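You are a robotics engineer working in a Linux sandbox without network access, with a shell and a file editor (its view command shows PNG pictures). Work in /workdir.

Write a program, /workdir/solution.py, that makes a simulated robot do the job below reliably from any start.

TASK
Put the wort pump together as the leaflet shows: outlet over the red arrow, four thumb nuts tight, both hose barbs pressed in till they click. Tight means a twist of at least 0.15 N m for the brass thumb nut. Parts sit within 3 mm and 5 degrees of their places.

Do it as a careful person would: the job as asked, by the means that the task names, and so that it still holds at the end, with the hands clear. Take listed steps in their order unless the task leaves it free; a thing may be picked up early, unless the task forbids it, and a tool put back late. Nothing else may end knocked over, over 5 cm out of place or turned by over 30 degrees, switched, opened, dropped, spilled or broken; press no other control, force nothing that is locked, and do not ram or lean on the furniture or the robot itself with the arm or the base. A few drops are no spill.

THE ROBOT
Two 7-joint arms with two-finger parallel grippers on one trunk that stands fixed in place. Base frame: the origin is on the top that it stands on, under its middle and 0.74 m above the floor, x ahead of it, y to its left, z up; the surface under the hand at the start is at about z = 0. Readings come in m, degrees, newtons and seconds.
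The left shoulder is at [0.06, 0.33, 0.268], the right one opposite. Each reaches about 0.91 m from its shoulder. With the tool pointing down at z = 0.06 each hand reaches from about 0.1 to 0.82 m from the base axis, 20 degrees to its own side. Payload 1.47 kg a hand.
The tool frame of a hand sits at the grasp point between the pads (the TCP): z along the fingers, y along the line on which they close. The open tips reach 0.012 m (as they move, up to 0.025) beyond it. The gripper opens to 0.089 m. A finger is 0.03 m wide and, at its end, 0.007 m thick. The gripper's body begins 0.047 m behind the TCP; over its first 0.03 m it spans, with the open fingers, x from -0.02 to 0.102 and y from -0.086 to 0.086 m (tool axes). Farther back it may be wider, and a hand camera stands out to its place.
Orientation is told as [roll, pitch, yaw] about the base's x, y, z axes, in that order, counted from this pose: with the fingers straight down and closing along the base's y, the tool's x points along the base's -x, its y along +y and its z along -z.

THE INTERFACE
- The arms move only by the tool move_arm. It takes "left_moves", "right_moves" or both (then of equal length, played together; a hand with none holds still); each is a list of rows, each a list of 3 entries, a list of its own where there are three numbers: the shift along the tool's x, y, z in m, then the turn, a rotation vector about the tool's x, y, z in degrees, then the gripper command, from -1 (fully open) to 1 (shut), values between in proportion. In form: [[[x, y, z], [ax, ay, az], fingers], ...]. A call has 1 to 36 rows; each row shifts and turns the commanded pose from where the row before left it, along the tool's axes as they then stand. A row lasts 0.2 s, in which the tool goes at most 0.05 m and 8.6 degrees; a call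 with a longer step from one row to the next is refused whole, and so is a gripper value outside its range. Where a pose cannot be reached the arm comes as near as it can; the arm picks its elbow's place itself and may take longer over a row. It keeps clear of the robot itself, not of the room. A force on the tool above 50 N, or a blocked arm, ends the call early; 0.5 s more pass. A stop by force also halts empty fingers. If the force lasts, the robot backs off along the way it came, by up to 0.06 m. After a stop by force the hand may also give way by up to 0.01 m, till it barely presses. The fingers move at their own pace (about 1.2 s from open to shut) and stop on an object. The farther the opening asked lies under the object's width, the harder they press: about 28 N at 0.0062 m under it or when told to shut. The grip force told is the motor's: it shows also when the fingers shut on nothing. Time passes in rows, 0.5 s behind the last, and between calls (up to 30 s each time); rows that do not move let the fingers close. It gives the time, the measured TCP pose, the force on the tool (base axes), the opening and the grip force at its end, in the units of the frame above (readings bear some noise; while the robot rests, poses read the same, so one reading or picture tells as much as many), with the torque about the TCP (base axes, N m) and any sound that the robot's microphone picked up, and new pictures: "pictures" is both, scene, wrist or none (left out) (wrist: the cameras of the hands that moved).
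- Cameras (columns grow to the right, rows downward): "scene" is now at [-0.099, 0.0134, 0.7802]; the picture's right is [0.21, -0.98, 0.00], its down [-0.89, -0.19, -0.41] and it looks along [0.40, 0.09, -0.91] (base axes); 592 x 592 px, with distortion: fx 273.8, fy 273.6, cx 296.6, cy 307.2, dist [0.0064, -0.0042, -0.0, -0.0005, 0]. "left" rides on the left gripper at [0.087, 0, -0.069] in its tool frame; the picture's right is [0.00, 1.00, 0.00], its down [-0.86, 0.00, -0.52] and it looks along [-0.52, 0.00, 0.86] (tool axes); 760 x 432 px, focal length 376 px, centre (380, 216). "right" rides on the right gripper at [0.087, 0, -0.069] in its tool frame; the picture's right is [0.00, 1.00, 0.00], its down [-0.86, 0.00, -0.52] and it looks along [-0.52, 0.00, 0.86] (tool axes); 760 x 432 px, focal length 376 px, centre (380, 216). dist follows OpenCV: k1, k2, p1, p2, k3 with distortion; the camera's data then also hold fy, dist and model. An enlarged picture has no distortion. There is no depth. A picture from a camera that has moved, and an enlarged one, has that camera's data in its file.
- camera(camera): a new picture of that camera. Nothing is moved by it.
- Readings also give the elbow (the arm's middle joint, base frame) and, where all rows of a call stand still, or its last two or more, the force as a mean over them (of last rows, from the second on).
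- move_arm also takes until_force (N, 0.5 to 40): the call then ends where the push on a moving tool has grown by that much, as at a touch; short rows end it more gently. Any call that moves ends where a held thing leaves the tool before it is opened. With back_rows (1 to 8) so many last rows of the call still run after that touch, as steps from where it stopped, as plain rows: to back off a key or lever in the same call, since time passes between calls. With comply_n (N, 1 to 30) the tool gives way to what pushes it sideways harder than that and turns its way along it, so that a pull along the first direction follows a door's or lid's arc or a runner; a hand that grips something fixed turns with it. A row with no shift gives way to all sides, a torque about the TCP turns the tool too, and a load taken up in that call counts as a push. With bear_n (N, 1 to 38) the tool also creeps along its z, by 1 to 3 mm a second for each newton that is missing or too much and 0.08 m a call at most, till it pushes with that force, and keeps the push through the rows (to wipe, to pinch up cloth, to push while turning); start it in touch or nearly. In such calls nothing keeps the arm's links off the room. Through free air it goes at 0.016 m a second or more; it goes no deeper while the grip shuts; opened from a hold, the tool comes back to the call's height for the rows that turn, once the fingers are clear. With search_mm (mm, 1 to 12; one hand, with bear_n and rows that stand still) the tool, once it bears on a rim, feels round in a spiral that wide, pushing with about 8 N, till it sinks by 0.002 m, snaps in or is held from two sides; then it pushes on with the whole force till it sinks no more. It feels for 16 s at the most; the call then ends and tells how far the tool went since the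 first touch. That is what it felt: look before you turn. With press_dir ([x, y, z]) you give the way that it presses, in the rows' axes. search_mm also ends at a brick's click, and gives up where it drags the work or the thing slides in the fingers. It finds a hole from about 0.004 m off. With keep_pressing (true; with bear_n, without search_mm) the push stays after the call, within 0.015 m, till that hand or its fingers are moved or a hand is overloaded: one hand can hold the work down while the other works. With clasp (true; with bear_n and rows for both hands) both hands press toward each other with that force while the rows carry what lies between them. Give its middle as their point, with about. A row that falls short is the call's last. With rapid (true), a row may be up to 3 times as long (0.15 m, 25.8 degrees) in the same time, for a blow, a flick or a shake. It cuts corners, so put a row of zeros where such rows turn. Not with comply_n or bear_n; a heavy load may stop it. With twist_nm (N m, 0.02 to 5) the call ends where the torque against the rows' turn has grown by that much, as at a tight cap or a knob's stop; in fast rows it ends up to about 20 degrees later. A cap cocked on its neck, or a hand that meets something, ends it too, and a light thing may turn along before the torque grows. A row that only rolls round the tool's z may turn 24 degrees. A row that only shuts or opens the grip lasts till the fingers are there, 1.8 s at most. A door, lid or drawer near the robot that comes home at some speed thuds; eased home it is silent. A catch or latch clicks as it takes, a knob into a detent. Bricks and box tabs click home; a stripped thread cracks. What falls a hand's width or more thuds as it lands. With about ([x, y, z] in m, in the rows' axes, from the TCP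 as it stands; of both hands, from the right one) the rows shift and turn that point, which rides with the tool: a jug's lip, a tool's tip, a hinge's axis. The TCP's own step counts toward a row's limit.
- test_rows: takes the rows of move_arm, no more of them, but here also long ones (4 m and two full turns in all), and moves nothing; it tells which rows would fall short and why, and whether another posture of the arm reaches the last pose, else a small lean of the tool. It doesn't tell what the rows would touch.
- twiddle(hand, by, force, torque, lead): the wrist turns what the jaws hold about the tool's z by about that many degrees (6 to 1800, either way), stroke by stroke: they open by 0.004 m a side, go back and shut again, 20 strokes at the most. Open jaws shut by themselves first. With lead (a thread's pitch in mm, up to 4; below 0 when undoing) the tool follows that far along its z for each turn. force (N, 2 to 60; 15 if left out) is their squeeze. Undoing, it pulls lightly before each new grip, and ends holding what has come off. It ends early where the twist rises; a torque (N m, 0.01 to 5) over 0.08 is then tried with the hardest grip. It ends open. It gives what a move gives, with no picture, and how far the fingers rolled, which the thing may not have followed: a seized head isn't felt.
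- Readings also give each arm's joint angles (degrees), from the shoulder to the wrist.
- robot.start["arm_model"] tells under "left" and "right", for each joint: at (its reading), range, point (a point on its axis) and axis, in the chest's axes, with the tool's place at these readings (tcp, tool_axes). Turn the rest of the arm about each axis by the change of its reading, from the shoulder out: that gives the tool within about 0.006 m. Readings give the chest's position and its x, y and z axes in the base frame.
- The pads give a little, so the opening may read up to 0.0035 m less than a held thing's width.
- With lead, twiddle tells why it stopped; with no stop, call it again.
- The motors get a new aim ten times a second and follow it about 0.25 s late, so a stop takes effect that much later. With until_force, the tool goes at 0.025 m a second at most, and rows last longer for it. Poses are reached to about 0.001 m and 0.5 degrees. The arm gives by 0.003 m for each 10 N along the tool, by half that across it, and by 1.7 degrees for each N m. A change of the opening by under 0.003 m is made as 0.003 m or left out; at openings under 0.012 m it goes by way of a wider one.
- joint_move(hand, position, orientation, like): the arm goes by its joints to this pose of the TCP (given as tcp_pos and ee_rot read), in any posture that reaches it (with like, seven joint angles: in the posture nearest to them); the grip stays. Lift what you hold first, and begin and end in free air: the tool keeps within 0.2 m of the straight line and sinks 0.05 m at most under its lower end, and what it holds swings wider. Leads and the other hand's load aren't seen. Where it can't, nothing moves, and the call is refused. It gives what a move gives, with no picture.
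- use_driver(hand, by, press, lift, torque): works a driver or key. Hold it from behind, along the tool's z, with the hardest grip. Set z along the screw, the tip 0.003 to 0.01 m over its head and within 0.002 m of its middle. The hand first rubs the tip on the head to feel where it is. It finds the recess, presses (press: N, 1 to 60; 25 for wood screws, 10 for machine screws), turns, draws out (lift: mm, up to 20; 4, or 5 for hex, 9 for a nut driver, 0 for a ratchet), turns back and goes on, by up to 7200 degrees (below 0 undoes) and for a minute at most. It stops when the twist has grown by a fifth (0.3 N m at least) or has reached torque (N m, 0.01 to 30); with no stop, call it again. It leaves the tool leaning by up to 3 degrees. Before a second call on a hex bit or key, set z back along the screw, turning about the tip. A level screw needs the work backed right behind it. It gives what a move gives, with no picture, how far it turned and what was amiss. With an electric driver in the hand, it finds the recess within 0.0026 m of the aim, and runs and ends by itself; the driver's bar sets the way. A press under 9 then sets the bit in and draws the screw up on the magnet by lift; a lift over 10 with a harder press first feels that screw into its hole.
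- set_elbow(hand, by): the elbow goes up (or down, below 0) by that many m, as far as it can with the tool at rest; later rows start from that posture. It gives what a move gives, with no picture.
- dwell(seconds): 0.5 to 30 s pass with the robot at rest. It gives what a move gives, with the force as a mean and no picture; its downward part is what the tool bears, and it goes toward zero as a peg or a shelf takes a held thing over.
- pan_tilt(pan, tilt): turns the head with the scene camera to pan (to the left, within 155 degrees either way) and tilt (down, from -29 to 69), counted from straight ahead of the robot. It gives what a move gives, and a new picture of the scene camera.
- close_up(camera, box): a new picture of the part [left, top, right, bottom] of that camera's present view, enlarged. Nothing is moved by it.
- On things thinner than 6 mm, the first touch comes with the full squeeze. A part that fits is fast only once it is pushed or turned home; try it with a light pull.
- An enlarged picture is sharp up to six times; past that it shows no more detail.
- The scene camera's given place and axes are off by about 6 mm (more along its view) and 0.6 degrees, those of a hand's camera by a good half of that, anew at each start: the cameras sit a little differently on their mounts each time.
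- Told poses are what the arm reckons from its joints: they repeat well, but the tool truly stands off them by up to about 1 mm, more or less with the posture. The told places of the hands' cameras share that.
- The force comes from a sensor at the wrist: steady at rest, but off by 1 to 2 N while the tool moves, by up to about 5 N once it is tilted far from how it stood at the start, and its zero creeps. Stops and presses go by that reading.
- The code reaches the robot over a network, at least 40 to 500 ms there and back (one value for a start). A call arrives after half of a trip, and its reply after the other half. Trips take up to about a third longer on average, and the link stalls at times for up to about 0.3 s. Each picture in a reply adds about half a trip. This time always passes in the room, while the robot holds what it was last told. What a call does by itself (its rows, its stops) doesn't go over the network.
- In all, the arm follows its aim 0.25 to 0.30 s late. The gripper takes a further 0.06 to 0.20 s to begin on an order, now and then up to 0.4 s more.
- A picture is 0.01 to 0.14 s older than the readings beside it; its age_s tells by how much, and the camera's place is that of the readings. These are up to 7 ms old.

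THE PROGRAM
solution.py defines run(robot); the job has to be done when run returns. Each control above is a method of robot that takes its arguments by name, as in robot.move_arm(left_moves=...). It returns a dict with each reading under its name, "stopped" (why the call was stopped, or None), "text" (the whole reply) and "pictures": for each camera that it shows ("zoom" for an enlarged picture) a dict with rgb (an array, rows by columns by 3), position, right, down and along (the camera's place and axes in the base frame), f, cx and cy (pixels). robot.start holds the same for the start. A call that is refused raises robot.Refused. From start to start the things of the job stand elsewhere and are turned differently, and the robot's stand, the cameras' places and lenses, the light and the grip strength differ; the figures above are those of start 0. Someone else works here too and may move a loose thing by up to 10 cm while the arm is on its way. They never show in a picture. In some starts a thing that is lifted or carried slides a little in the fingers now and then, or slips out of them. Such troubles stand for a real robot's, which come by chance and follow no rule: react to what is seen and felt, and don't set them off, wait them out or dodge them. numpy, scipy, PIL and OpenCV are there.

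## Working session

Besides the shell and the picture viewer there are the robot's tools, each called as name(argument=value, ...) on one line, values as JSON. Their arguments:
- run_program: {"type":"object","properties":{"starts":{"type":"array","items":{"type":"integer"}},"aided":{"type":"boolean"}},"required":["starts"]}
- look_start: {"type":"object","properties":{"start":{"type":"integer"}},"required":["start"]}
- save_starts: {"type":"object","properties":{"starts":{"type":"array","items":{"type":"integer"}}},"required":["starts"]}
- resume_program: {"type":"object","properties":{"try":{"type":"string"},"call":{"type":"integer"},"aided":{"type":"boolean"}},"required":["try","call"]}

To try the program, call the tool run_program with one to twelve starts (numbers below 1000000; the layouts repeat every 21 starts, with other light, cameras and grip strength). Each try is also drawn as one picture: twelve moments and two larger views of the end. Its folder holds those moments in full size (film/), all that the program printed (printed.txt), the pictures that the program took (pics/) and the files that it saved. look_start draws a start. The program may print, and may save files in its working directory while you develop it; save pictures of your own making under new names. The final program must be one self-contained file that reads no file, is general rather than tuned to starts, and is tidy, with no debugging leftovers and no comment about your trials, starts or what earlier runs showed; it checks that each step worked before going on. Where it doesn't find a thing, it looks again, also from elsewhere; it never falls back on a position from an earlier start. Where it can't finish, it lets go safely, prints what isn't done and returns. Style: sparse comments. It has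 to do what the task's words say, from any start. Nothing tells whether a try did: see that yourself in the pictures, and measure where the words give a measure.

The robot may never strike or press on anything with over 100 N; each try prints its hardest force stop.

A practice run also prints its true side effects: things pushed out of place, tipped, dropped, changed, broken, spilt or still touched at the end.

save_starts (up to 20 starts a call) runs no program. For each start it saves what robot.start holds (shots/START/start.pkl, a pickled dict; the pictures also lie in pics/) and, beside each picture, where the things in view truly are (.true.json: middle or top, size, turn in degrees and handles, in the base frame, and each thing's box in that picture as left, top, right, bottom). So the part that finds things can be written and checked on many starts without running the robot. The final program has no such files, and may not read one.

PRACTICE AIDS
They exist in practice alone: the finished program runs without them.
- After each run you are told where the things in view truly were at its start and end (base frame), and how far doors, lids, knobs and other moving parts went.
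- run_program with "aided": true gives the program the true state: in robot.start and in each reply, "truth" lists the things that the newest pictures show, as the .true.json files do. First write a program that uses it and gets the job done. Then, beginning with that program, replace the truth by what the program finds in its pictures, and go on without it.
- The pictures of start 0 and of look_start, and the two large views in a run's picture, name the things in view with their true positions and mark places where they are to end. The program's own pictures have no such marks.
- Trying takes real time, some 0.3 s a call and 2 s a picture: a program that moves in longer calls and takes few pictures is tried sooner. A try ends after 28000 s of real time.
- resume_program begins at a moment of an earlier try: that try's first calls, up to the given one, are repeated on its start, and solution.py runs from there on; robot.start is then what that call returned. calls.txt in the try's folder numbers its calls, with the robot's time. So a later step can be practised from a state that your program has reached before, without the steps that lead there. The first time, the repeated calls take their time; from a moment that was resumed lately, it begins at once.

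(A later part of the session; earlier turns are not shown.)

run_program(starts=[188,189,190,191,192,193,194,195,196,197,198,199])

```text
start 188: the program ran to its end; ended at 1211 s after 689 calls; force stops 0; side effects: none; picture: runs/039_start188/film.png
truly, at the start (base frame, m): pump motor middle [0.37, 0.159, 0.065], turned 149.0 degrees; pump housing middle [0.459, 0.355, 0.025], turned -42.0 degrees; ceramic shaft middle [0.495, -0.153, 0.028], turned -89.0 degrees; thrust washer middle [0.44, -0.154, 0.039], turned -89.0 degrees; impeller middle [0.218, 0.265, 0.012], turned 25.0 degrees; thrust washer middle [0.385, -0.155, 0.039], turned -89.0 degrees; housing seal middle [0.408, -0.044, 0.039], turned -89.0 degrees; stud sleeve middle [0.293, 0.284, 0.009], turned 124.0 degrees; stud sleeve middle [0.34, 0.277, 0.009], turned 175.0 degrees; brass thumb nut middle [0.156, 0.203, 0.008], turned -14.0 degrees; brass thumb nut middle [0.181, 0.052, 0.008], turned -25.0 degrees; brass thumb nut middle [0.449, -0.235, 0.008], turned 79.0 degrees; brass thumb nut middle [0.349, -0.27, 0.008], turned 153.0 degrees; blue hose barb middle [0.481, -0.208, 0.011], turned -102.0 degrees; red hose barb middle [0.419, -0.211, 0.011], turned -124.0 degrees; pump parts board middle [0.439, -0.084, 0.021], turned -89.0 degrees
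truly, at the end (base frame, m): pump motor middle [0.369, 0.161, 0.065], turned 150.0 degrees; pump housing middle [0.358, 0.168, 0.091], turned 150.0 degrees; pump cover middle [0.369, 0.162, 0.126], turned 150.0 degrees; stud sleeve middle [0.323, 0.149, 0.103], turned 172.0 degrees; stud sleeve middle [0.358, 0.207, 0.103], turned 80.0 degrees; brass thumb nut middle [0.382, 0.115, 0.128], turned -85.0 degrees; brass thumb nut middle [0.416, 0.173, 0.128], turned -19.0 degrees; brass thumb nut middle [0.357, 0.208, 0.128], turned 13.0 degrees; brass thumb nut middle [0.323, 0.149, 0.128], turned 70.0 degrees; blue hose barb middle [0.369, 0.162, 0.151], turned -57.0 degrees; red hose barb middle [0.317, 0.192, 0.127], turned 176.0 degrees
Trying again: the cover has left the left hand.
Trying again: the nut turns without getting tight.
The pump is assembled.

start 189: the program ran to its end; ended at 1095 s after 643 calls; force stops 0; side effects: none; picture: runs/039_start189/film.png
truly, at the start (base frame, m): pump motor middle [0.255, 0.157, 0.065], turned 21.0 degrees; pump housing middle [0.437, 0.231, 0.025], turned 52.0 degrees; thrust washer middle [0.12, -0.106, 0.039], turned -135.0 degrees; impeller middle [0.332, 0.41, 0.012], turned -127.0 degrees; thrust washer middle [0.081, -0.067, 0.039], turned -135.0 degrees; housing seal middle [0.177, -0.007, 0.039], turned -135.0 degrees; pump cover middle [0.47, 0.421, 0.014], turned -136.0 degrees; stud sleeve middle [0.513, 0.133, 0.009], turned -30.0 degrees; stud sleeve middle [0.312, 0.335, 0.009], turned 160.0 degrees; stud sleeve middle [0.21, 0.283, 0.009], turned 180.0 degrees; stud sleeve middle [0.654, 0.263, 0.009], turned -67.0 degrees; brass thumb nut middle [0.044, -0.171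, 0.008], turned 159.0 degrees; brass thumb nut middle [0.347, 0.034, 0.008], turned 60.0 degrees; brass thumb nut middle [0.157, -0.244, 0.008], turned -118.0 degrees; brass thumb nut middle [-0.061, 0.092, 0.008], turned -137.0 degrees; blue hose barb middle [0.237, -0.164, 0.011], turned -10.0 degrees
truly, at the end (base frame, m): pump motor middle [0.255, 0.158, 0.065], turned 20.0 degrees; pump housing middle [0.268, 0.163, 0.091], turned 20.0 degrees; pump cover middle [0.255, 0.158, 0.126], turned 111.0 degrees; stud sleeve middle [0.275, 0.202, 0.103], turned -40.0 degrees; stud sleeve middle [0.299, 0.138, 0.103], turned -165.0 degrees; stud sleeve middle [0.235, 0.114, 0.103], turned -136.0 degrees; brass thumb nut middle [0.235, 0.114, 0.128], turned 124.0 degrees; brass thumb nut middle [0.275, 0.201, 0.128], turned 31.0 degrees; brass thumb nut middle [0.211, 0.178, 0.128], turned -171.0 degrees; brass thumb nut middle [0.298, 0.137, 0.128], turned -76.0 degrees; blue hose barb middle [0.255, 0.158, 0.151], turned -114.0 degrees; red hose barb middle [0.313, 0.18, 0.127], turned -9.0 degrees
Trying again: the nut has left the left hand.
The pump is assembled.

start 190: the program ran to its end; ended at 1136 s after 642 calls; force stops 0; side effects: none; picture: runs/039_start190/film.png
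truly, at the start (base frame, m): pump motor middle [0.264, 0.145, 0.065], turned -137.0 degrees; pump housing middle [0.49, 0.215, 0.025], turned -101.0 degrees; ceramic shaft middle [0.16, -0.139, 0.028], turned -134.0 degrees; thrust washer middle [0.12, -0.101, 0.039], turned -134.0 degrees; impeller middle [0.286, 0.365, 0.012], turned 160.0 degrees; thrust washer middle [0.08, -0.063, 0.039], turned -134.0 degrees; housing seal middle [0.175, -0.001, 0.039], turned -134.0 degrees; pump cover middle [0.516, 0.447, 0.014], turned -148.0 degrees; stud sleeve middle [0.152, 0.16, 0.009], turned 114.0 degrees; stud sleeve middle [0.413, 0.116, 0.009], turned -86.0 degrees; stud sleeve middle [0.357, 0.493, 0.009], turned -169.0 degrees; stud sleeve middle [0.656, 0.388, 0.009], turned -171.0 degrees; brass thumb nut middle [0.113, 0.129, 0.008], turned 6.0 degrees; brass thumb nut middle [0.274, -0.201, 0.008], turned 145.0 degrees; brass thumb nut middle [0.001, -0.157, 0.008], turned -6.0 degrees; brass thumb nut middle [0.026, 0.109, 0.008], turned -31.0 degrees
truly, at the end (base frame, m): pump motor middle [0.264, 0.145, 0.065], turned -137.0 degrees; pump housing middle [0.254, 0.136, 0.091], turned -137.0 degrees; pump cover middle [0.265, 0.145, 0.126], turned 133.0 degrees; stud sleeve middle [0.262, 0.098, 0.103], turned -103.0 degrees; stud sleeve middle [0.217, 0.147, 0.103], turned 100.0 degrees; brass thumb nut middle [0.266, 0.193, 0.128], turned -57.0 degrees; brass thumb nut middle [0.262, 0.097, 0.128], turned 83.0 degrees; brass thumb nut middle [0.312, 0.143, 0.128], turned 46.0 degrees; brass thumb nut middle [0.216, 0.147, 0.128], turned -23.0 degrees; blue hose barb middle [0.265, 0.145, 0.151], turned 69.0 degrees; red hose barb middle [0.219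, 0.103, 0.127], turned -107.0 degrees
The pump is assembled.

start 191: the program ran to its end; ended at 1101 s after 615 calls; force stops 0; side effects: none; picture: runs/039_start191/film.png
truly, at the start (base frame, m): pump motor middle [0.332, 0.225, 0.065], turned -108.0 degrees; pump housing middle [0.356, 0.408, 0.025], turned -104.0 degrees; ceramic shaft middle [0.436, -0.087, 0.028], turned -103.0 degrees; thrust washer middle [0.382, -0.075, 0.039], turned -103.0 degrees; impeller middle [0.17, 0.086, 0.012], turned -36.0 degrees; thrust washer middle [0.329, -0.063, 0.039], turned -103.0 degrees; housing seal middle [0.377, 0.039, 0.039], turned -103.0 degrees; pump cover middle [0.348, 0.664, 0.014], turned 151.0 degrees; stud sleeve middle [0.328, 0.511, 0.009], turned 171.0 degrees; stud sleeve middle [0.382, 0.542, 0.009], turned -33.0 degrees; brass thumb nut middle [0.61, -0.112, 0.008], turned 102.0 degrees; brass thumb nut middle [0.474, 0.163, 0.008], turned 42.0 degrees; brass thumb nut middle [0.312, -0.162, 0.008], turned -137.0 degrees; brass thumb nut middle [0.408, -0.156, 0.008], turned -57.0 degrees; blue hose barb middle [0.486, 0.275, 0.011], turned 162.0 degrees; red hose barb middle [0.448, -0.22, 0.011], turned -122.0 degrees
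truly, at the end (base frame, m): pump motor middle [0.332, 0.225, 0.065], turned -108.0 degrees; pump housing middle [0.328, 0.211, 0.091], turned -108.0 degrees; pump cover middle [0.332, 0.224, 0.126], turned 72.0 degrees; stud sleeve middle [0.289, 0.204, 0.103], turned 84.0 degrees; stud sleeve middle [0.354, 0.182, 0.103], turned -172.0 degrees; brass thumb nut middle [0.375, 0.247, 0.128], turned 119.0 degrees; brass thumb nut middle [0.354, 0.182, 0.128], turned -35.0 degrees; brass thumb nut middle [0.289, 0.204, 0.128], turned 158.0 degrees; brass thumb nut middle [0.311, 0.268, 0.128], turned 52.0 degrees; blue hose barb middle [0.332, 0.224, 0.151], turned -143.0 degrees; red hose barb middle [0.313, 0.165, 0.127], turned -96.0 degrees
The pump is assembled.

start 192: the program ran to its end; ended at 1231 s after 642 calls; force stops 0; side effects: none; picture: runs/039_start192/film.png
truly, at the start (base frame, m): pump motor middle [0.341, -0.031, 0.065], turned 164.0 degrees; pump housing middle [0.231, 0.249, 0.025], turned 128.0 degrees; ceramic shaft middle [0.492, -0.444, 0.028], turned -91.0 degrees; thrust washer middle [0.437, -0.443, 0.039], turned -91.0 degrees; impeller middle [0.112, 0.094, 0.012], turned 27.0 degrees; thrust washer middle [0.382, -0.443, 0.039], turned -91.0 degrees; housing seal middle [0.408, -0.333, 0.039], turned -91.0 degrees; pump cover middle [0.463, 0.247, 0.014], turned 93.0 degrees; stud sleeve middle [0.343, -0.186, 0.009], turned -168.0 degrees; stud sleeve middle [0.164, -0.002, 0.009], turned 90.0 degrees; stud sleeve middle [0.225, -0.167, 0.009], turned 90.0 degrees; stud sleeve middle [0.462, -0.153, 0.009], turned -95.0 degrees; brass thumb nut middle [0.486, -0.542, 0.008], turned -83.0 degrees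; brass thumb nut middle [0.622, -0.31, 0.008], turned 39.0 degrees; brass thumb nut middle [0.382, -0.165, 0.008], turned -94.0 degrees; blue hose barb middle [0.288, -0.355, 0.011], turned -52.0 degrees
truly, at the end (base frame, m): pump motor middle [0.341, -0.031, 0.065], turned 164.0 degrees; pump housing middle [0.328, -0.027, 0.091], turned 164.0 degrees; housing seal middle [0.342, -0.03, 0.109], turned -60.0 degrees; pump cover middle [0.341, -0.031, 0.126], turned 164.0 degrees; stud sleeve middle [0.317, 0.01, 0.103], turned -15.0 degrees; stud sleeve middle [0.299, -0.055, 0.103], turned -81.0 degrees; brass thumb nut middle [0.383, -0.008, 0.128], turned -10.0 degrees; brass thumb nut middle [0.364, -0.073, 0.128], turned -71.0 degrees; brass thumb nut middle [0.317, 0.011, 0.128], turned 29.0 degrees; brass thumb nut middle [0.299, -0.055, 0.128], turned -110.0 degrees; blue hose barb middle [0.341, -0.031, 0.151], turned -165.0 degrees; red hose barb middle [0.282, -0.014, 0.127], turned 135.0 degrees
Trying again: the jaws did not close on the impeller.
The pump is assembled.

start 193: the program ran to its end; ended at 1416 s after 799 calls; force stops 0; side effects: none; picture: runs/039_start193/film.png
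truly, at the start (base frame, m): pump motor middle [0.206, 0.21, 0.065], turned 136.0 degrees; pump housing middle [0.461, 0.087, 0.025], turned -138.0 degrees; thrust washer middle [0.119, -0.18, 0.039], turned -137.0 degrees; impeller middle [0.325, 0.124, 0.012], turned -163.0 degrees; thrust washer middle [0.081, -0.14, 0.039], turned -137.0 degrees; housing seal middle [0.179, -0.083, 0.039], turned -137.0 degrees; pump cover middle [0.69, 0.196, 0.014], turned -156.0 degrees; stud sleeve middle [0.438, 0.276, 0.009], turned 121.0 degrees; stud sleeve middle [0.337, 0.447, 0.009], turned 144.0 degrees; stud sleeve middle [0.54, 0.178, 0.009], turned 20.0 degrees; stud sleeve middle [0.39, 0.321, 0.009], turned -126.0 degrees; brass thumb nut middle [0.235, 0.032, 0.008], turned -110.0 degrees; brass thumb nut middle [0.147, 0.08, 0.008], turned 69.0 degrees; brass thumb nut middle [0.282, -0.017, 0.008], turned 5.0 degrees; brass thumb nut middle [0.076, 0.207, 0.008], turned -109.0 degrees; blue hose barb middle [0.114, 0.003, 0.011], turned -63.0 degrees
truly, at the end (base frame, m): pump motor middle [0.206, 0.21, 0.065], turned 136.0 degrees; pump housing middle [0.196, 0.22, 0.091], turned 137.0 degrees; pump cover middle [0.205, 0.21, 0.126], turned -133.0 degrees; stud sleeve middle [0.207, 0.162, 0.103], turned 115.0 degrees; stud sleeve middle [0.254, 0.212, 0.103], turned -154.0 degrees; brass thumb nut middle [0.207, 0.162, 0.128], turned -8.0 degrees; brass thumb nut middle [0.254, 0.211, 0.128], turned 7.0 degrees; brass thumb nut middle [0.158, 0.209, 0.128], turned -103.0 degrees; brass thumb nut middle [0.204, 0.258, 0.128], turned -100.0 degrees; blue hose barb middle [0.205, 0.21, 0.151], turned -118.0 degrees; red hose barb middle [0.161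, 0.253, 0.127], turned 20.0 degrees
Trying again: the right arm refused a move: it found no way there; nothing moved.
Trying again: the sleeve has left the right hand.
Trying again: the nut has left the left hand.
Trying again: no room to turn the nut.
Trying again: no room to turn the nut.
Trying again: no room to turn the nut.
The pump is assembled.

start 194: the program ran to its end; ended at 1112 s after 633 calls; force stops 0; side effects: none; picture: runs/039_start194/film.png
truly, at the start (base frame, m): pump motor middle [0.186, -0.087, 0.065], turned 51.0 degrees; pump housing middle [0.4, -0.013, 0.025], turned -19.0 degrees; ceramic shaft middle [0.465, -0.44, 0.028], turned -90.0 degrees; thrust washer middle [0.41, -0.44, 0.039], turned -90.0 degrees; impeller middle [0.275, 0.235, 0.012], turned 146.0 degrees; thrust washer middle [0.355, -0.44, 0.039], turned -90.0 degrees; housing seal middle [0.38, -0.33, 0.039], turned -90.0 degrees; pump cover middle [0.459, 0.323, 0.014], turned 98.0 degrees; stud sleeve middle [0.436, 0.163, 0.009], turned -47.0 degrees; stud sleeve middle [0.448, 0.245, 0.009], turned -57.0 degrees; stud sleeve middle [0.343, 0.156, 0.009], turned -178.0 degrees; stud sleeve middle [0.509, 0.045, 0.009], turned -136.0 degrees; brass thumb nut middle [0.285, 0.126, 0.008], turned -67.0 degrees; brass thumb nut middle [0.414, -0.221, 0.008], turned 141.0 degrees; brass thumb nut middle [0.382, -0.134, 0.008], turned 54.0 degrees; brass thumb nut middle [0.577, -0.442, 0.008], turned -77.0 degrees
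truly, at the end (base frame, m): pump motor middle [0.186, -0.087, 0.065], turned 51.0 degrees; pump housing middle [0.195, -0.076, 0.091], turned 51.0 degrees; pump cover middle [0.187, -0.087, 0.126], turned -39.0 degrees; stud sleeve middle [0.234, -0.082, 0.103], turned -41.0 degrees; stud sleeve middle [0.181, -0.039, 0.103], turned 128.0 degrees; stud sleeve middle [0.191, -0.135, 0.103], turned 78.0 degrees; brass thumb nut middle [0.191, -0.135, 0.128], turned -79.0 degrees; brass thumb nut middle [0.233, -0.082, 0.128], turned 146.0 degrees; brass thumb nut middle [0.181, -0.04, 0.128], turned -41.0 degrees; brass thumb nut middle [0.138, -0.092, 0.128], turned -84.0 degrees; blue hose barb middle [0.187, -0.087, 0.151], turned 96.0 degrees; red hose barb middle [0.225, -0.039, 0.127], turned 65.0 degrees
The pump is assembled.

start 195: the program ran to its end; ended at 1439 s after 680 calls; force stops 0; side effects: none; picture: runs/039_start195/film.png
truly, at the start (base frame, m): pump motor middle [0.21, 0.164, 0.065], turned -132.0 degrees; pump housing middle [0.32, 0.437, 0.025], turned -130.0 degrees; ceramic shaft middle [0.145, -0.172, 0.028], turned -130.0 degrees; thrust washer middle [0.103, -0.136, 0.039], turned -130.0 degrees; impeller middle [0.27, 0.042, 0.012], turned 139.0 degrees; thrust washer middle [0.061, -0.1, 0.039], turned -130.0 degrees; housing seal middle [0.151, -0.033, 0.039], turned -130.0 degrees; pump cover middle [0.502, 0.34, 0.014], turned 75.0 degrees; stud sleeve middle [0.044, 0.135, 0.009], turned 87.0 degrees; stud sleeve middle [0.466, 0.236, 0.009], turned -18.0 degrees; stud sleeve middle [0.351, 0.204, 0.009], turned -60.0 degrees; stud sleeve middle [0.39, 0.194, 0.009], turned 145.0 degrees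; brass thumb nut middle [0.026, 0.228, 0.008], turned 41.0 degrees; brass thumb nut middle [-0.028, -0.184, 0.008], turned 42.0 degrees; brass thumb nut middle [0.173, -0.291, 0.008], turned -103.0 degrees; blue hose barb middle [0.088, 0.116, 0.011], turned 28.0 degrees
truly, at the end (base frame, m): pump motor middle [0.21, 0.164, 0.065], turned -132.0 degrees; pump housing middle [0.201, 0.153, 0.091], turned -132.0 degrees; pump cover middle [0.211, 0.164, 0.126], turned 48.0 degrees; stud sleeve middle [0.163, 0.161, 0.103], turned 45.0 degrees; stud sleeve middle [0.213, 0.116, 0.103], turned -87.0 degrees; brass thumb nut middle [0.258, 0.167, 0.128], turned 36.0 degrees; brass thumb nut middle [0.213, 0.116, 0.128], turned 97.0 degrees; brass thumb nut middle [0.162, 0.162, 0.128], turned -53.0 degrees; brass thumb nut middle [0.208, 0.212, 0.128], turned -161.0 degrees; blue hose barb middle [0.211, 0.164, 0.151], turned -87.0 degrees; red hose barb middle [0.169, 0.118, 0.127], turned -99.0 degrees
The pump is assembled.

start 196: the program ran to its end; ended at 1657 s after 827 calls; force stops 1, the hardest at 64 N; side effects: none; picture: runs/039_start196/film.png
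truly, at the start (base frame, m): pump motor middle [0.297, 0.105, 0.065], turned -142.0 degrees; pump housing middle [0.441, 0.212, 0.025], turned 169.0 degrees; ceramic shaft middle [0.124, -0.18, 0.028], turned -135.0 degrees; thrust washer middle [0.085, -0.141, 0.039], turned -135.0 degrees; impeller middle [0.561, 0.252, 0.012], turned -148.0 degrees; thrust washer middle [0.046, -0.103, 0.039], turned -135.0 degrees; housing seal middle [0.141, -0.042, 0.039], turned -135.0 degrees; pump cover middle [0.51, 0.367, 0.014], turned -73.0 degrees; stud sleeve middle [0.203, 0.196, 0.009], turned 145.0 degrees; stud sleeve middle [0.309, 0.472, 0.009], turned 35.0 degrees; stud sleeve middle [0.233, 0.347, 0.009], turned 8.0 degrees; stud sleeve middle [0.331, 0.343, 0.009], turned 89.0 degrees; brass thumb nut middle [0.413, 0.076, 0.008], turned 127.0 degrees; brass thumb nut middle [0.26, -0.132, 0.008], turned -52.0 degrees; brass thumb nut middle [0.103, 0.241, 0.008], turned 114.0 degrees; brass thumb nut middle [-0.036, -0.115, 0.008], turned 88.0 degrees
truly, at the end (base frame, m): pump motor middle [0.297, 0.105, 0.065], turned -143.0 degrees; pump housing middle [0.286, 0.096, 0.091], turned -143.0 degrees; pump cover middle [0.298, 0.104, 0.126], turned -143.0 degrees; stud sleeve middle [0.291, 0.057, 0.103], turned -177.0 degrees; stud sleeve middle [0.25, 0.111, 0.103], turned -78.0 degrees; brass thumb nut middle [0.29, 0.057, 0.128], turned 85.0 degrees; brass thumb nut middle [0.304, 0.152, 0.128], turned 6.0 degrees; brass thumb nut middle [0.249, 0.111, 0.128], turned 41.0 degrees; brass thumb nut middle [0.345, 0.098, 0.128], turned -83.0 degrees; blue hose barb middle [0.298, 0.104, 0.151], turned 166.0 degrees; red hose barb middle [0.248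, 0.067, 0.127], turned -99.0 degrees
Trying again: the jaws did not close on the nut.
Trying again: no free way for the right arm.
Trying again: the right arm stopped: stopped (right hand): the force on the tool passed its limit at 64 N (the readings are from after the stop); the commanded pose is now the measured one.
Trying again: the left arm refused a move: it found no way there; nothing moved.
The pump is assembled.

start 197: the program ran to its end; ended at 1058 s after 617 calls; force stops 0; side effects: none; picture: runs/039_start197/film.png
truly, at the start (base frame, m): pump motor middle [0.353, 0.082, 0.065], turned -33.0 degrees; pump housing middle [0.494, 0.203, 0.025], turned -136.0 degrees; ceramic shaft middle [0.164, -0.193, 0.028], turned -135.0 degrees; thrust washer middle [0.126, -0.154, 0.039], turned -135.0 degrees; impeller middle [0.239, 0.169, 0.012], turned -37.0 degrees; thrust washer middle [0.087, -0.115, 0.039], turned -135.0 degrees; housing seal middle [0.183, -0.055, 0.039], turned -135.0 degrees; pump cover middle [0.66, 0.269, 0.014], turned 8.0 degrees; stud sleeve middle [0.637, 0.392, 0.009], turned 42.0 degrees; stud sleeve middle [0.377, 0.315, 0.009], turned 98.0 degrees; stud sleeve middle [0.471, 0.428, 0.009], turned 101.0 degrees; stud sleeve middle [0.429, 0.276, 0.009], turned -32.0 degrees; brass thumb nut middle [0.176, 0.14, 0.008], turned 35.0 degrees; brass thumb nut middle [0.125, 0.254, 0.008], turned -146.0 degrees; brass thumb nut middle [0.333, -0.058, 0.008], turned -73.0 degrees; brass thumb nut middle [0.13, 0.071, 0.008], turned -60.0 degrees
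truly, at the end (base frame, m): pump motor middle [0.353, 0.082, 0.065], turned -33.0 degrees; pump housing middle [0.366, 0.073, 0.091], turned -33.0 degrees; pump cover middle [0.354, 0.082, 0.126], turned -33.0 degrees; stud sleeve middle [0.363, 0.035, 0.103], turned -51.0 degrees; stud sleeve middle [0.307, 0.072, 0.103], turned 79.0 degrees; stud sleeve middle [0.401, 0.092, 0.103], turned -35.0 degrees; brass thumb nut middle [0.363, 0.035, 0.128], turned -44.0 degrees; brass thumb nut middle [0.343, 0.129, 0.128], turned 107.0 degrees; brass thumb nut middle [0.4, 0.092, 0.128], turned -70.0 degrees; brass thumb nut middle [0.306, 0.072, 0.128], turned -72.0 degrees; blue hose barb middle [0.354, 0.082, 0.151], turned -175.0 degrees; red hose barb middle [0.405, 0.047, 0.127], turned 23.0 degrees
The pump is assembled.

start 198: the program ran to its end; ended at 1187 s after 636 calls; force stops 0; side effects: none; picture: runs/039_start198/film.png
truly, at the start (base frame, m): pump motor middle [0.281, -0.061, 0.065], turned -27.0 degrees; pump housing middle [0.463, -0.133, 0.025], turned -106.0 degrees; ceramic shaft middle [0.454, -0.462, 0.028], turned -92.0 degrees; thrust washer middle [0.399, -0.459, 0.039], turned -92.0 degrees; impeller middle [0.327, 0.081, 0.012], turned -124.0 degrees; thrust washer middle [0.344, -0.457, 0.039], turned -92.0 degrees; housing seal middle [0.374, -0.348, 0.039], turned -92.0 degrees; pump cover middle [0.364, 0.321, 0.014], turned 14.0 degrees; stud sleeve middle [0.27, -0.257, 0.009], turned -114.0 degrees; stud sleeve middle [0.399, 0.227, 0.009], turned 135.0 degrees; stud sleeve middle [0.544, 0.157, 0.009], turned -71.0 degrees; stud sleeve middle [0.141, 0.127, 0.009], turned 109.0 degrees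; brass thumb nut middle [0.134, -0.16, 0.008], turned -179.0 degrees; brass thumb nut middle [0.207, -0.233, 0.008], turned 42.0 degrees; brass thumb nut middle [0.414, -0.233, 0.008], turned -52.0 degrees; blue hose barb middle [0.508, -0.419, 0.011], turned 57.0 degrees
truly, at the end (base frame, m): pump motor middle [0.281, -0.061, 0.065], turned -28.0 degrees; pump housing middle [0.295, -0.068, 0.091], turned -28.0 degrees; pump cover middle [0.281, -0.062, 0.126], turned -28.0 degrees; stud sleeve middle [0.296, -0.107, 0.103], turned -97.0 degrees; stud sleeve middle [0.328, -0.047, 0.103], turned 23.0 degrees; brass thumb nut middle [0.327, -0.046, 0.128], turned -177.0 degrees; brass thumb nut middle [0.267, -0.015, 0.128], turned 7.0 degrees; brass thumb nut middle [0.235, -0.075, 0.128], turned -126.0 degrees; brass thumb nut middle [0.296, -0.107, 0.128], turned 135.0 degrees; blue hose barb middle [0.281, -0.062, 0.151], turned 28.0 degrees; red hose barb middle [0.337, -0.09, 0.127], turned -27.0 degrees
Trying again: the blue barb is no longer there.
The pump is assembled.

start 199: the program ran to its end; ended at 1200 s after 652 calls; force stops 0; side effects: none; picture: runs/039_start199/film.png
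truly, at the start (base frame, m): pump motor middle [0.256, 0.083, 0.065], turned -112.0 degrees; pump housing middle [0.626, 0.206, 0.025], turned -149.0 degrees; thrust washer middle [0.12, -0.177, 0.039], turned -135.0 degrees; impeller middle [0.064, 0.101, 0.012], turned -78.0 degrees; thrust washer middle [0.081, -0.138, 0.039], turned -135.0 degrees; housing seal middle [0.177, -0.078, 0.039], turned -135.0 degrees; pump cover middle [0.42, 0.296, 0.014], turned -175.0 degrees; stud sleeve middle [0.545, 0.346, 0.009], turned -48.0 degrees; stud sleeve middle [0.386, -0.018, 0.009], turned 46.0 degrees; stud sleeve middle [0.116, 0.024, 0.009], turned 50.0 degrees; stud sleeve middle [0.344, 0.242, 0.009], turned -42.0 degrees; brass thumb nut middle [0.415, 0.025, 0.008], turned 129.0 degrees; brass thumb nut middle [0.164, 0.17, 0.008], turned 129.0 degrees; brass thumb nut middle [-0.032, -0.14, 0.008], turned 111.0 degrees; brass thumb nut middle [0.082, -0.24, 0.008], turned -92.0 degrees; blue hose barb middle [0.298, -0.094, 0.011], turned -46.0 degrees
truly, at the end (base frame, m): pump motor middle [0.256, 0.083, 0.065], turned -112.0 degrees; pump housing middle [0.251, 0.07, 0.091], turned -112.0 degrees; pump cover middle [0.256, 0.083, 0.126], turned 158.0 degrees; stud sleeve middle [0.212, 0.063, 0.103], turned -160.0 degrees; stud sleeve middle [0.275, 0.038, 0.103], turned -20.0 degrees; stud sleeve middle [0.3, 0.101, 0.103], turned -62.0 degrees; brass thumb nut middle [0.275, 0.038, 0.128], turned 66.0 degrees; brass thumb nut middle [0.237, 0.127, 0.128], turned 72.0 degrees; brass thumb nut middle [0.212, 0.064, 0.128], turned 67.0 degrees; brass thumb nut middle [0.3, 0.102, 0.128], turned -156.0 degrees; blue hose barb middle [0.256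, 0.083, 0.151], turned 168.0 degrees; red hose barb middle [0.233, 0.025, 0.127], turned -152.0 degrees
The pump is assembled.
```

```bash
cd /workdir; cmp solution.py final_v1.py && echo same; ls runs | tail -15; ls runs/039_start196; cat runs/039_start196/printed.txt; wc -l runs/039_start196/calls.txt
```

```text
same
038_start171
038_start172
038_start178
039_start188
039_start189
039_start190
039_start191
039_start192
039_start193
039_start194
039_start195
039_start196
039_start197
039_start198
039_start199
calls.txt
film
film.png
pics
printed.txt
solution.py
Trying again: the jaws did not close on the nut.
Trying again: no free way for the right arm.
Trying again: the right arm stopped: stopped (right hand): the force on the tool passed its limit at 64 N (the readings are from after the stop); the commanded pose is now the measured one.
Trying again: the left arm refused a move: it found no way there; nothing moved.
The pump is assembled.
824 runs/039_start196/calls.txt
```

```bash
cd /workdir; wc -l src/*.py
```

```text
   149 src/10_kin.py
   234 src/20_shapes.py
   174 src/30_space.py
   224 src/40_vision.py
   240 src/45_detect.py
   397 src/50_rig.py
   331 src/60_world.py
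   369 src/70_plan.py
   182 src/80_handle.py
   443 src/90_job.py
  2743 total
```

```bash
cd /workdir; grep -n -i "stopped\|64 N" runs/039_start196/calls.txt | cut -c1-300 | head -40; head -5 runs/039_start196/calls.txt | cut -c1-400; ls runs/039_start196/pics | wc -l; ls runs/039_start196/film
```

```text
1 3.2 s joint_move
2 5.0 s joint_move
3 6.2 s pan_tilt
4 7.4 s close_up
5 8.2 s close_up
324
00_0s.png
01_38s.png
02_89s.png
03_145s.png
04_225s.png
05_351s.png
06_539s.png
07_669s.png
08_855s.png
09_1069s.png
10_1351s.png
11_1657s.png
```

View /workdir/runs/039_start196/film.png

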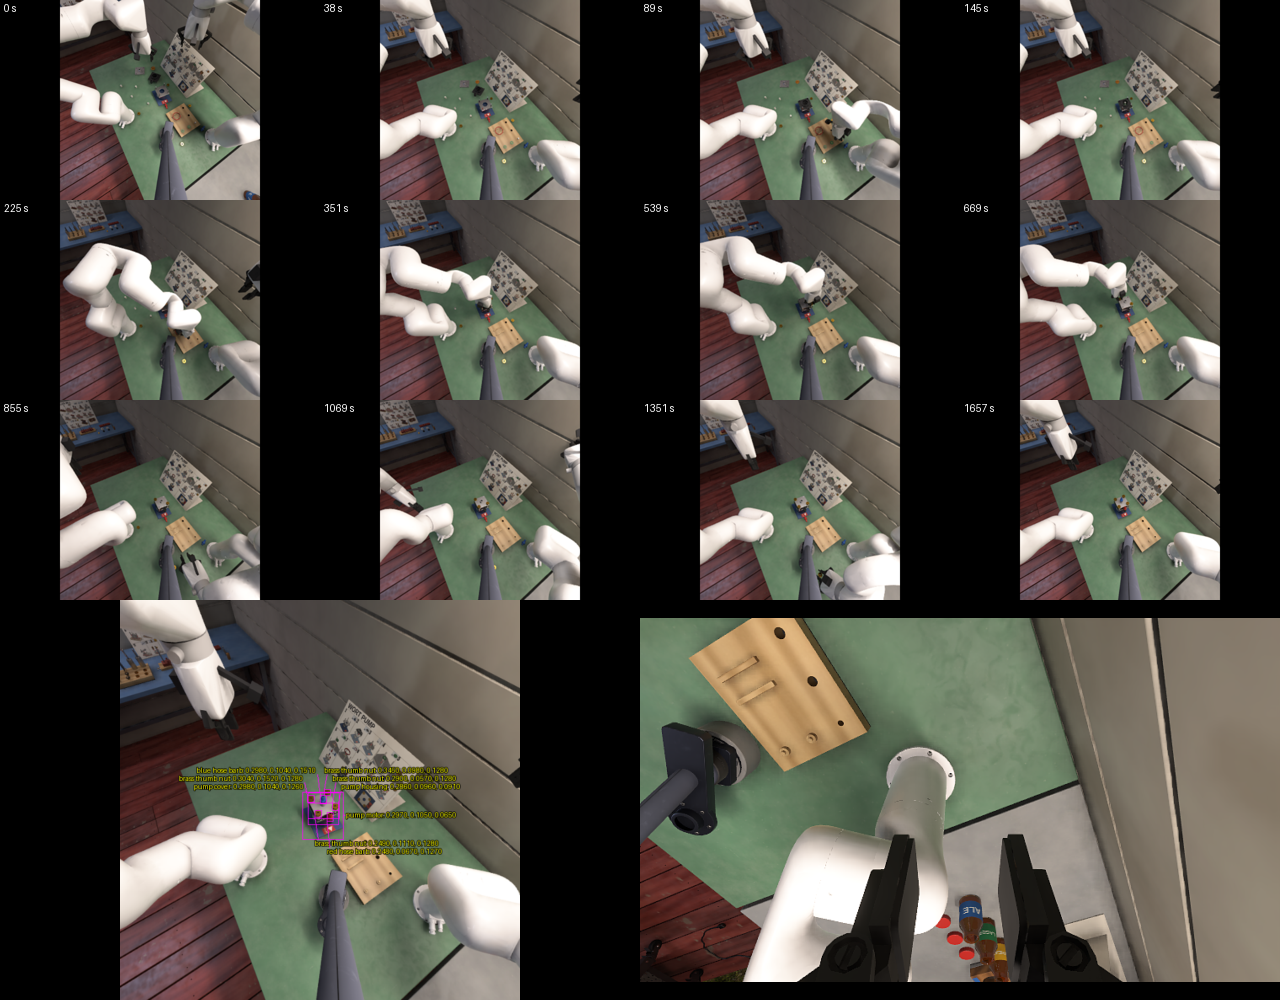

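```bash
cd /workdir; awk '$2>780 && $2<1450' runs/039_start196/calls.txt | awk '{printf "%s:%s:%s  ", $1,$2,$4} NR%8==0{print ""}' | cut -c1-260
```

```text
473:786.3:joint_move  474:786.4:close_up  475:788.4:joint_move  476:789.4:joint_move  477:789.5:close_up  478:792.8:joint_move  479:792.9:close_up  480:798.0:joint_move  
481:799.3:joint_move  482:799.4:close_up  483:803.2:joint_move  484:803.3:close_up  485:805.4:joint_move  486:805.5:close_up  487:815.1:joint_move  488:817.7:joint_move  
489:820.4:joint_move  490:823.1:joint_move  491:855.2:joint_move  492:857.3:joint_move  493:859.6:joint_move  494:891.5:joint_move  495:892.7:joint_move  496:895.8:joint_move  
497:898.6:joint_move  498:899.8:joint_move  499:899.9:camera  500:901.3:move_arm  501:901.4:close_up  502:902.3:move_arm  503:904.1:move_arm  504:905.1:move_arm  
505:906.6:move_arm  506:907.6:move_arm  507:909.0:move_arm  508:911.4:move_arm  509:913.2:move_arm  510:913.3:close_up  511:913.5:close_up  512:917.2:move_arm  
513:918.7:move_arm  514:919.8:move_arm  515:926.0:move_arm  516:927.2:move_arm  517:928.8:move_arm  518:929.6:move_arm  519:929.7:close_up  520:932.1:move_arm  
521:933.8:joint_move  522:935.3:joint_move  523:937.1:joint_move  524:937.2:close_up  525:938.6:move_arm  526:940.6:move_arm  527:940.7:test_rows  528:942.1:move_arm  
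529:945.3:move_arm  530:949.9:move_arm  531:952.7:move_arm  532:957.3:move_arm  533:960.1:move_arm  534:964.5:move_arm  535:967.3:move_arm  536:971.7:move_arm  
537:974.5:move_arm  538:978.7:move_arm  539:981.5:move_arm  540:985.9:move_arm  541:988.7:move_arm  542:993.1:move_arm  543:995.5:move_arm  544:997.5:move_arm  
545:1001.9:move_arm  546:1004.5:move_arm  547:1005.3:move_arm  548:1006.1:move_arm  549:1006.9:move_arm  550:1007.7:move_arm  551:1008.5:move_arm  552:1009.3:move_arm  
553:1010.1:move_arm  554:1010.9:move_arm  555:1011.9:move_arm  556:1013.5:move_arm  557:1014.3:move_arm  558:1016.1:joint_move  559:1016.2:camera  560:1019.0:joint_move  
561:1019.0:camera  562:1023.1:joint_move  563:1023.2:camera  564:1028.9:joint_move  565:1033.2:joint_move  566:1035.1:joint_move  567:1036.6:joint_move  568:1039.4:joint_move  
569:1041.9:joint_move  570:1043.0:joint_move  571:1043.1:camera  572:1045.6:joint_move  573:1047.6:joint_move  574:1047.7:camera  575:1068.7:joint_move  576:1070.7:joint_move  
577:1072.7:joint_move  578:1074.7:joint_move  579:1076.2:joint_move  580:1077.9:joint_move  581:1078.0:camera  582:1083.3:joint_move  583:1085.3:joint_move  584:1086.3:joint_move  
585:1086.4:close_up  586:1088.6:joint_move  587:1090.1:joint_move  588:1090.2:close_up  589:1092.5:joint_move  590:1094.4:joint_move  591:1094.5:close_up  592:1103.6:joint_move  
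593:1109.7:joint_move  594:1109.7:close_up  595:1115.2:joint_move  596:1115.2:close_up  597:1116.9:joint_move  598:1118.6:joint_move  599:1119.8:joint_move  600:1119.9:close_up  
601:1131.3:joint_move  602:1133.3:joint_move  603:1134.7:joint_move  604:1166.3:joint_move  605:1168.9:joint_move  606:1170.5:joint_move  607:1172.0:joint_move  608:1174.0:joint_move  
609:1174.0:camera  610:1175.7:joint_move  611:1207.8:joint_move  612:1210.1:joint_move  613:1212.0:joint_move  614:1216.1:joint_move  615:1218.1:joint_move  616:1219.6:joint_move  
617:1221.8:joint_move  618:1221.9:camera  619:1233.2:joint_move  620:1235.7:joint_move  621:1237.7:joint_move  622:1244.3:joint_move  623:1246.0:joint_move  624:1248.3:joint_move  
625:1249.5:joint_move  626:1251.3:joint_move  627:1254.6:joint_move  628:1256.3:joint_move  629:1258.1:joint_move  630:1272.4:joint_move  631:1273.9:joint_move  632:1275.4:joint_move  
633:1277.1:joint_move  634:1278.5:joint_move  635:1278.6:close_up  636:1283.5:joint_move  637:1285.0:joint_move  638:1285.1:close_up  639:1286.8:joint_move  640:1288.3:joint_move  
641:1290.3:joint_move  642:1290.3:close_up  643:1303.0:joint_move  644:1305.6:joint_move  645:1306.5:joint_move  646:1306.6:camera  647:1308.9:move_arm  648:1309.0:close_up  
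649:1309.9:move_arm  650:1311.7:move_arm  651:1313.3:move_arm  652:1314.9:move_arm  653:1316.3:move_arm  654:1317.7:move_arm  655:1319.2:joint_move  656:1350.9:move_arm  
657:1352.7:move_arm  658:1354.6:move_arm  659:1356.4:move_arm  660:1357.5:joint_move  661:1359.9:move_arm  662:1362.2:move_arm  663:1363.2:joint_move  664:1363.2:close_up  
665:1366.2:joint_move  666:1367.8:move_arm  667:1367.9:close_up  668:1370.0:move_arm  669:1373.4:move_arm  670:1375.1:move_arm  671:1376.6:move_arm  672:1378.2:move_arm  
673:1379.0:move_arm  674:1381.2:joint_move  675:1381.2:close_up  676:1383.7:move_arm  677:1386.0:joint_move  678:1386.1:close_up  679:1387.5:move_arm  680:1389.5:move_arm  
681:1389.6:test_rows  682:1390.8:move_arm  683:1394.0:move_arm  684:1398.2:move_arm  685:1401.0:move_arm  686:1405.4:move_arm  687:1408.2:move_arm  688:1412.6:move_arm  
689:1415.5:move_arm  690:1420.1:move_arm  691:1422.9:move_arm  692:1427.3:move_arm  693:1430.1:move_arm  694:1434.7:move_arm  695:1437.5:move_arm  696:1442.7:move_arm  
697:1445.1:move_arm  698:1447.1:move_arm  
```

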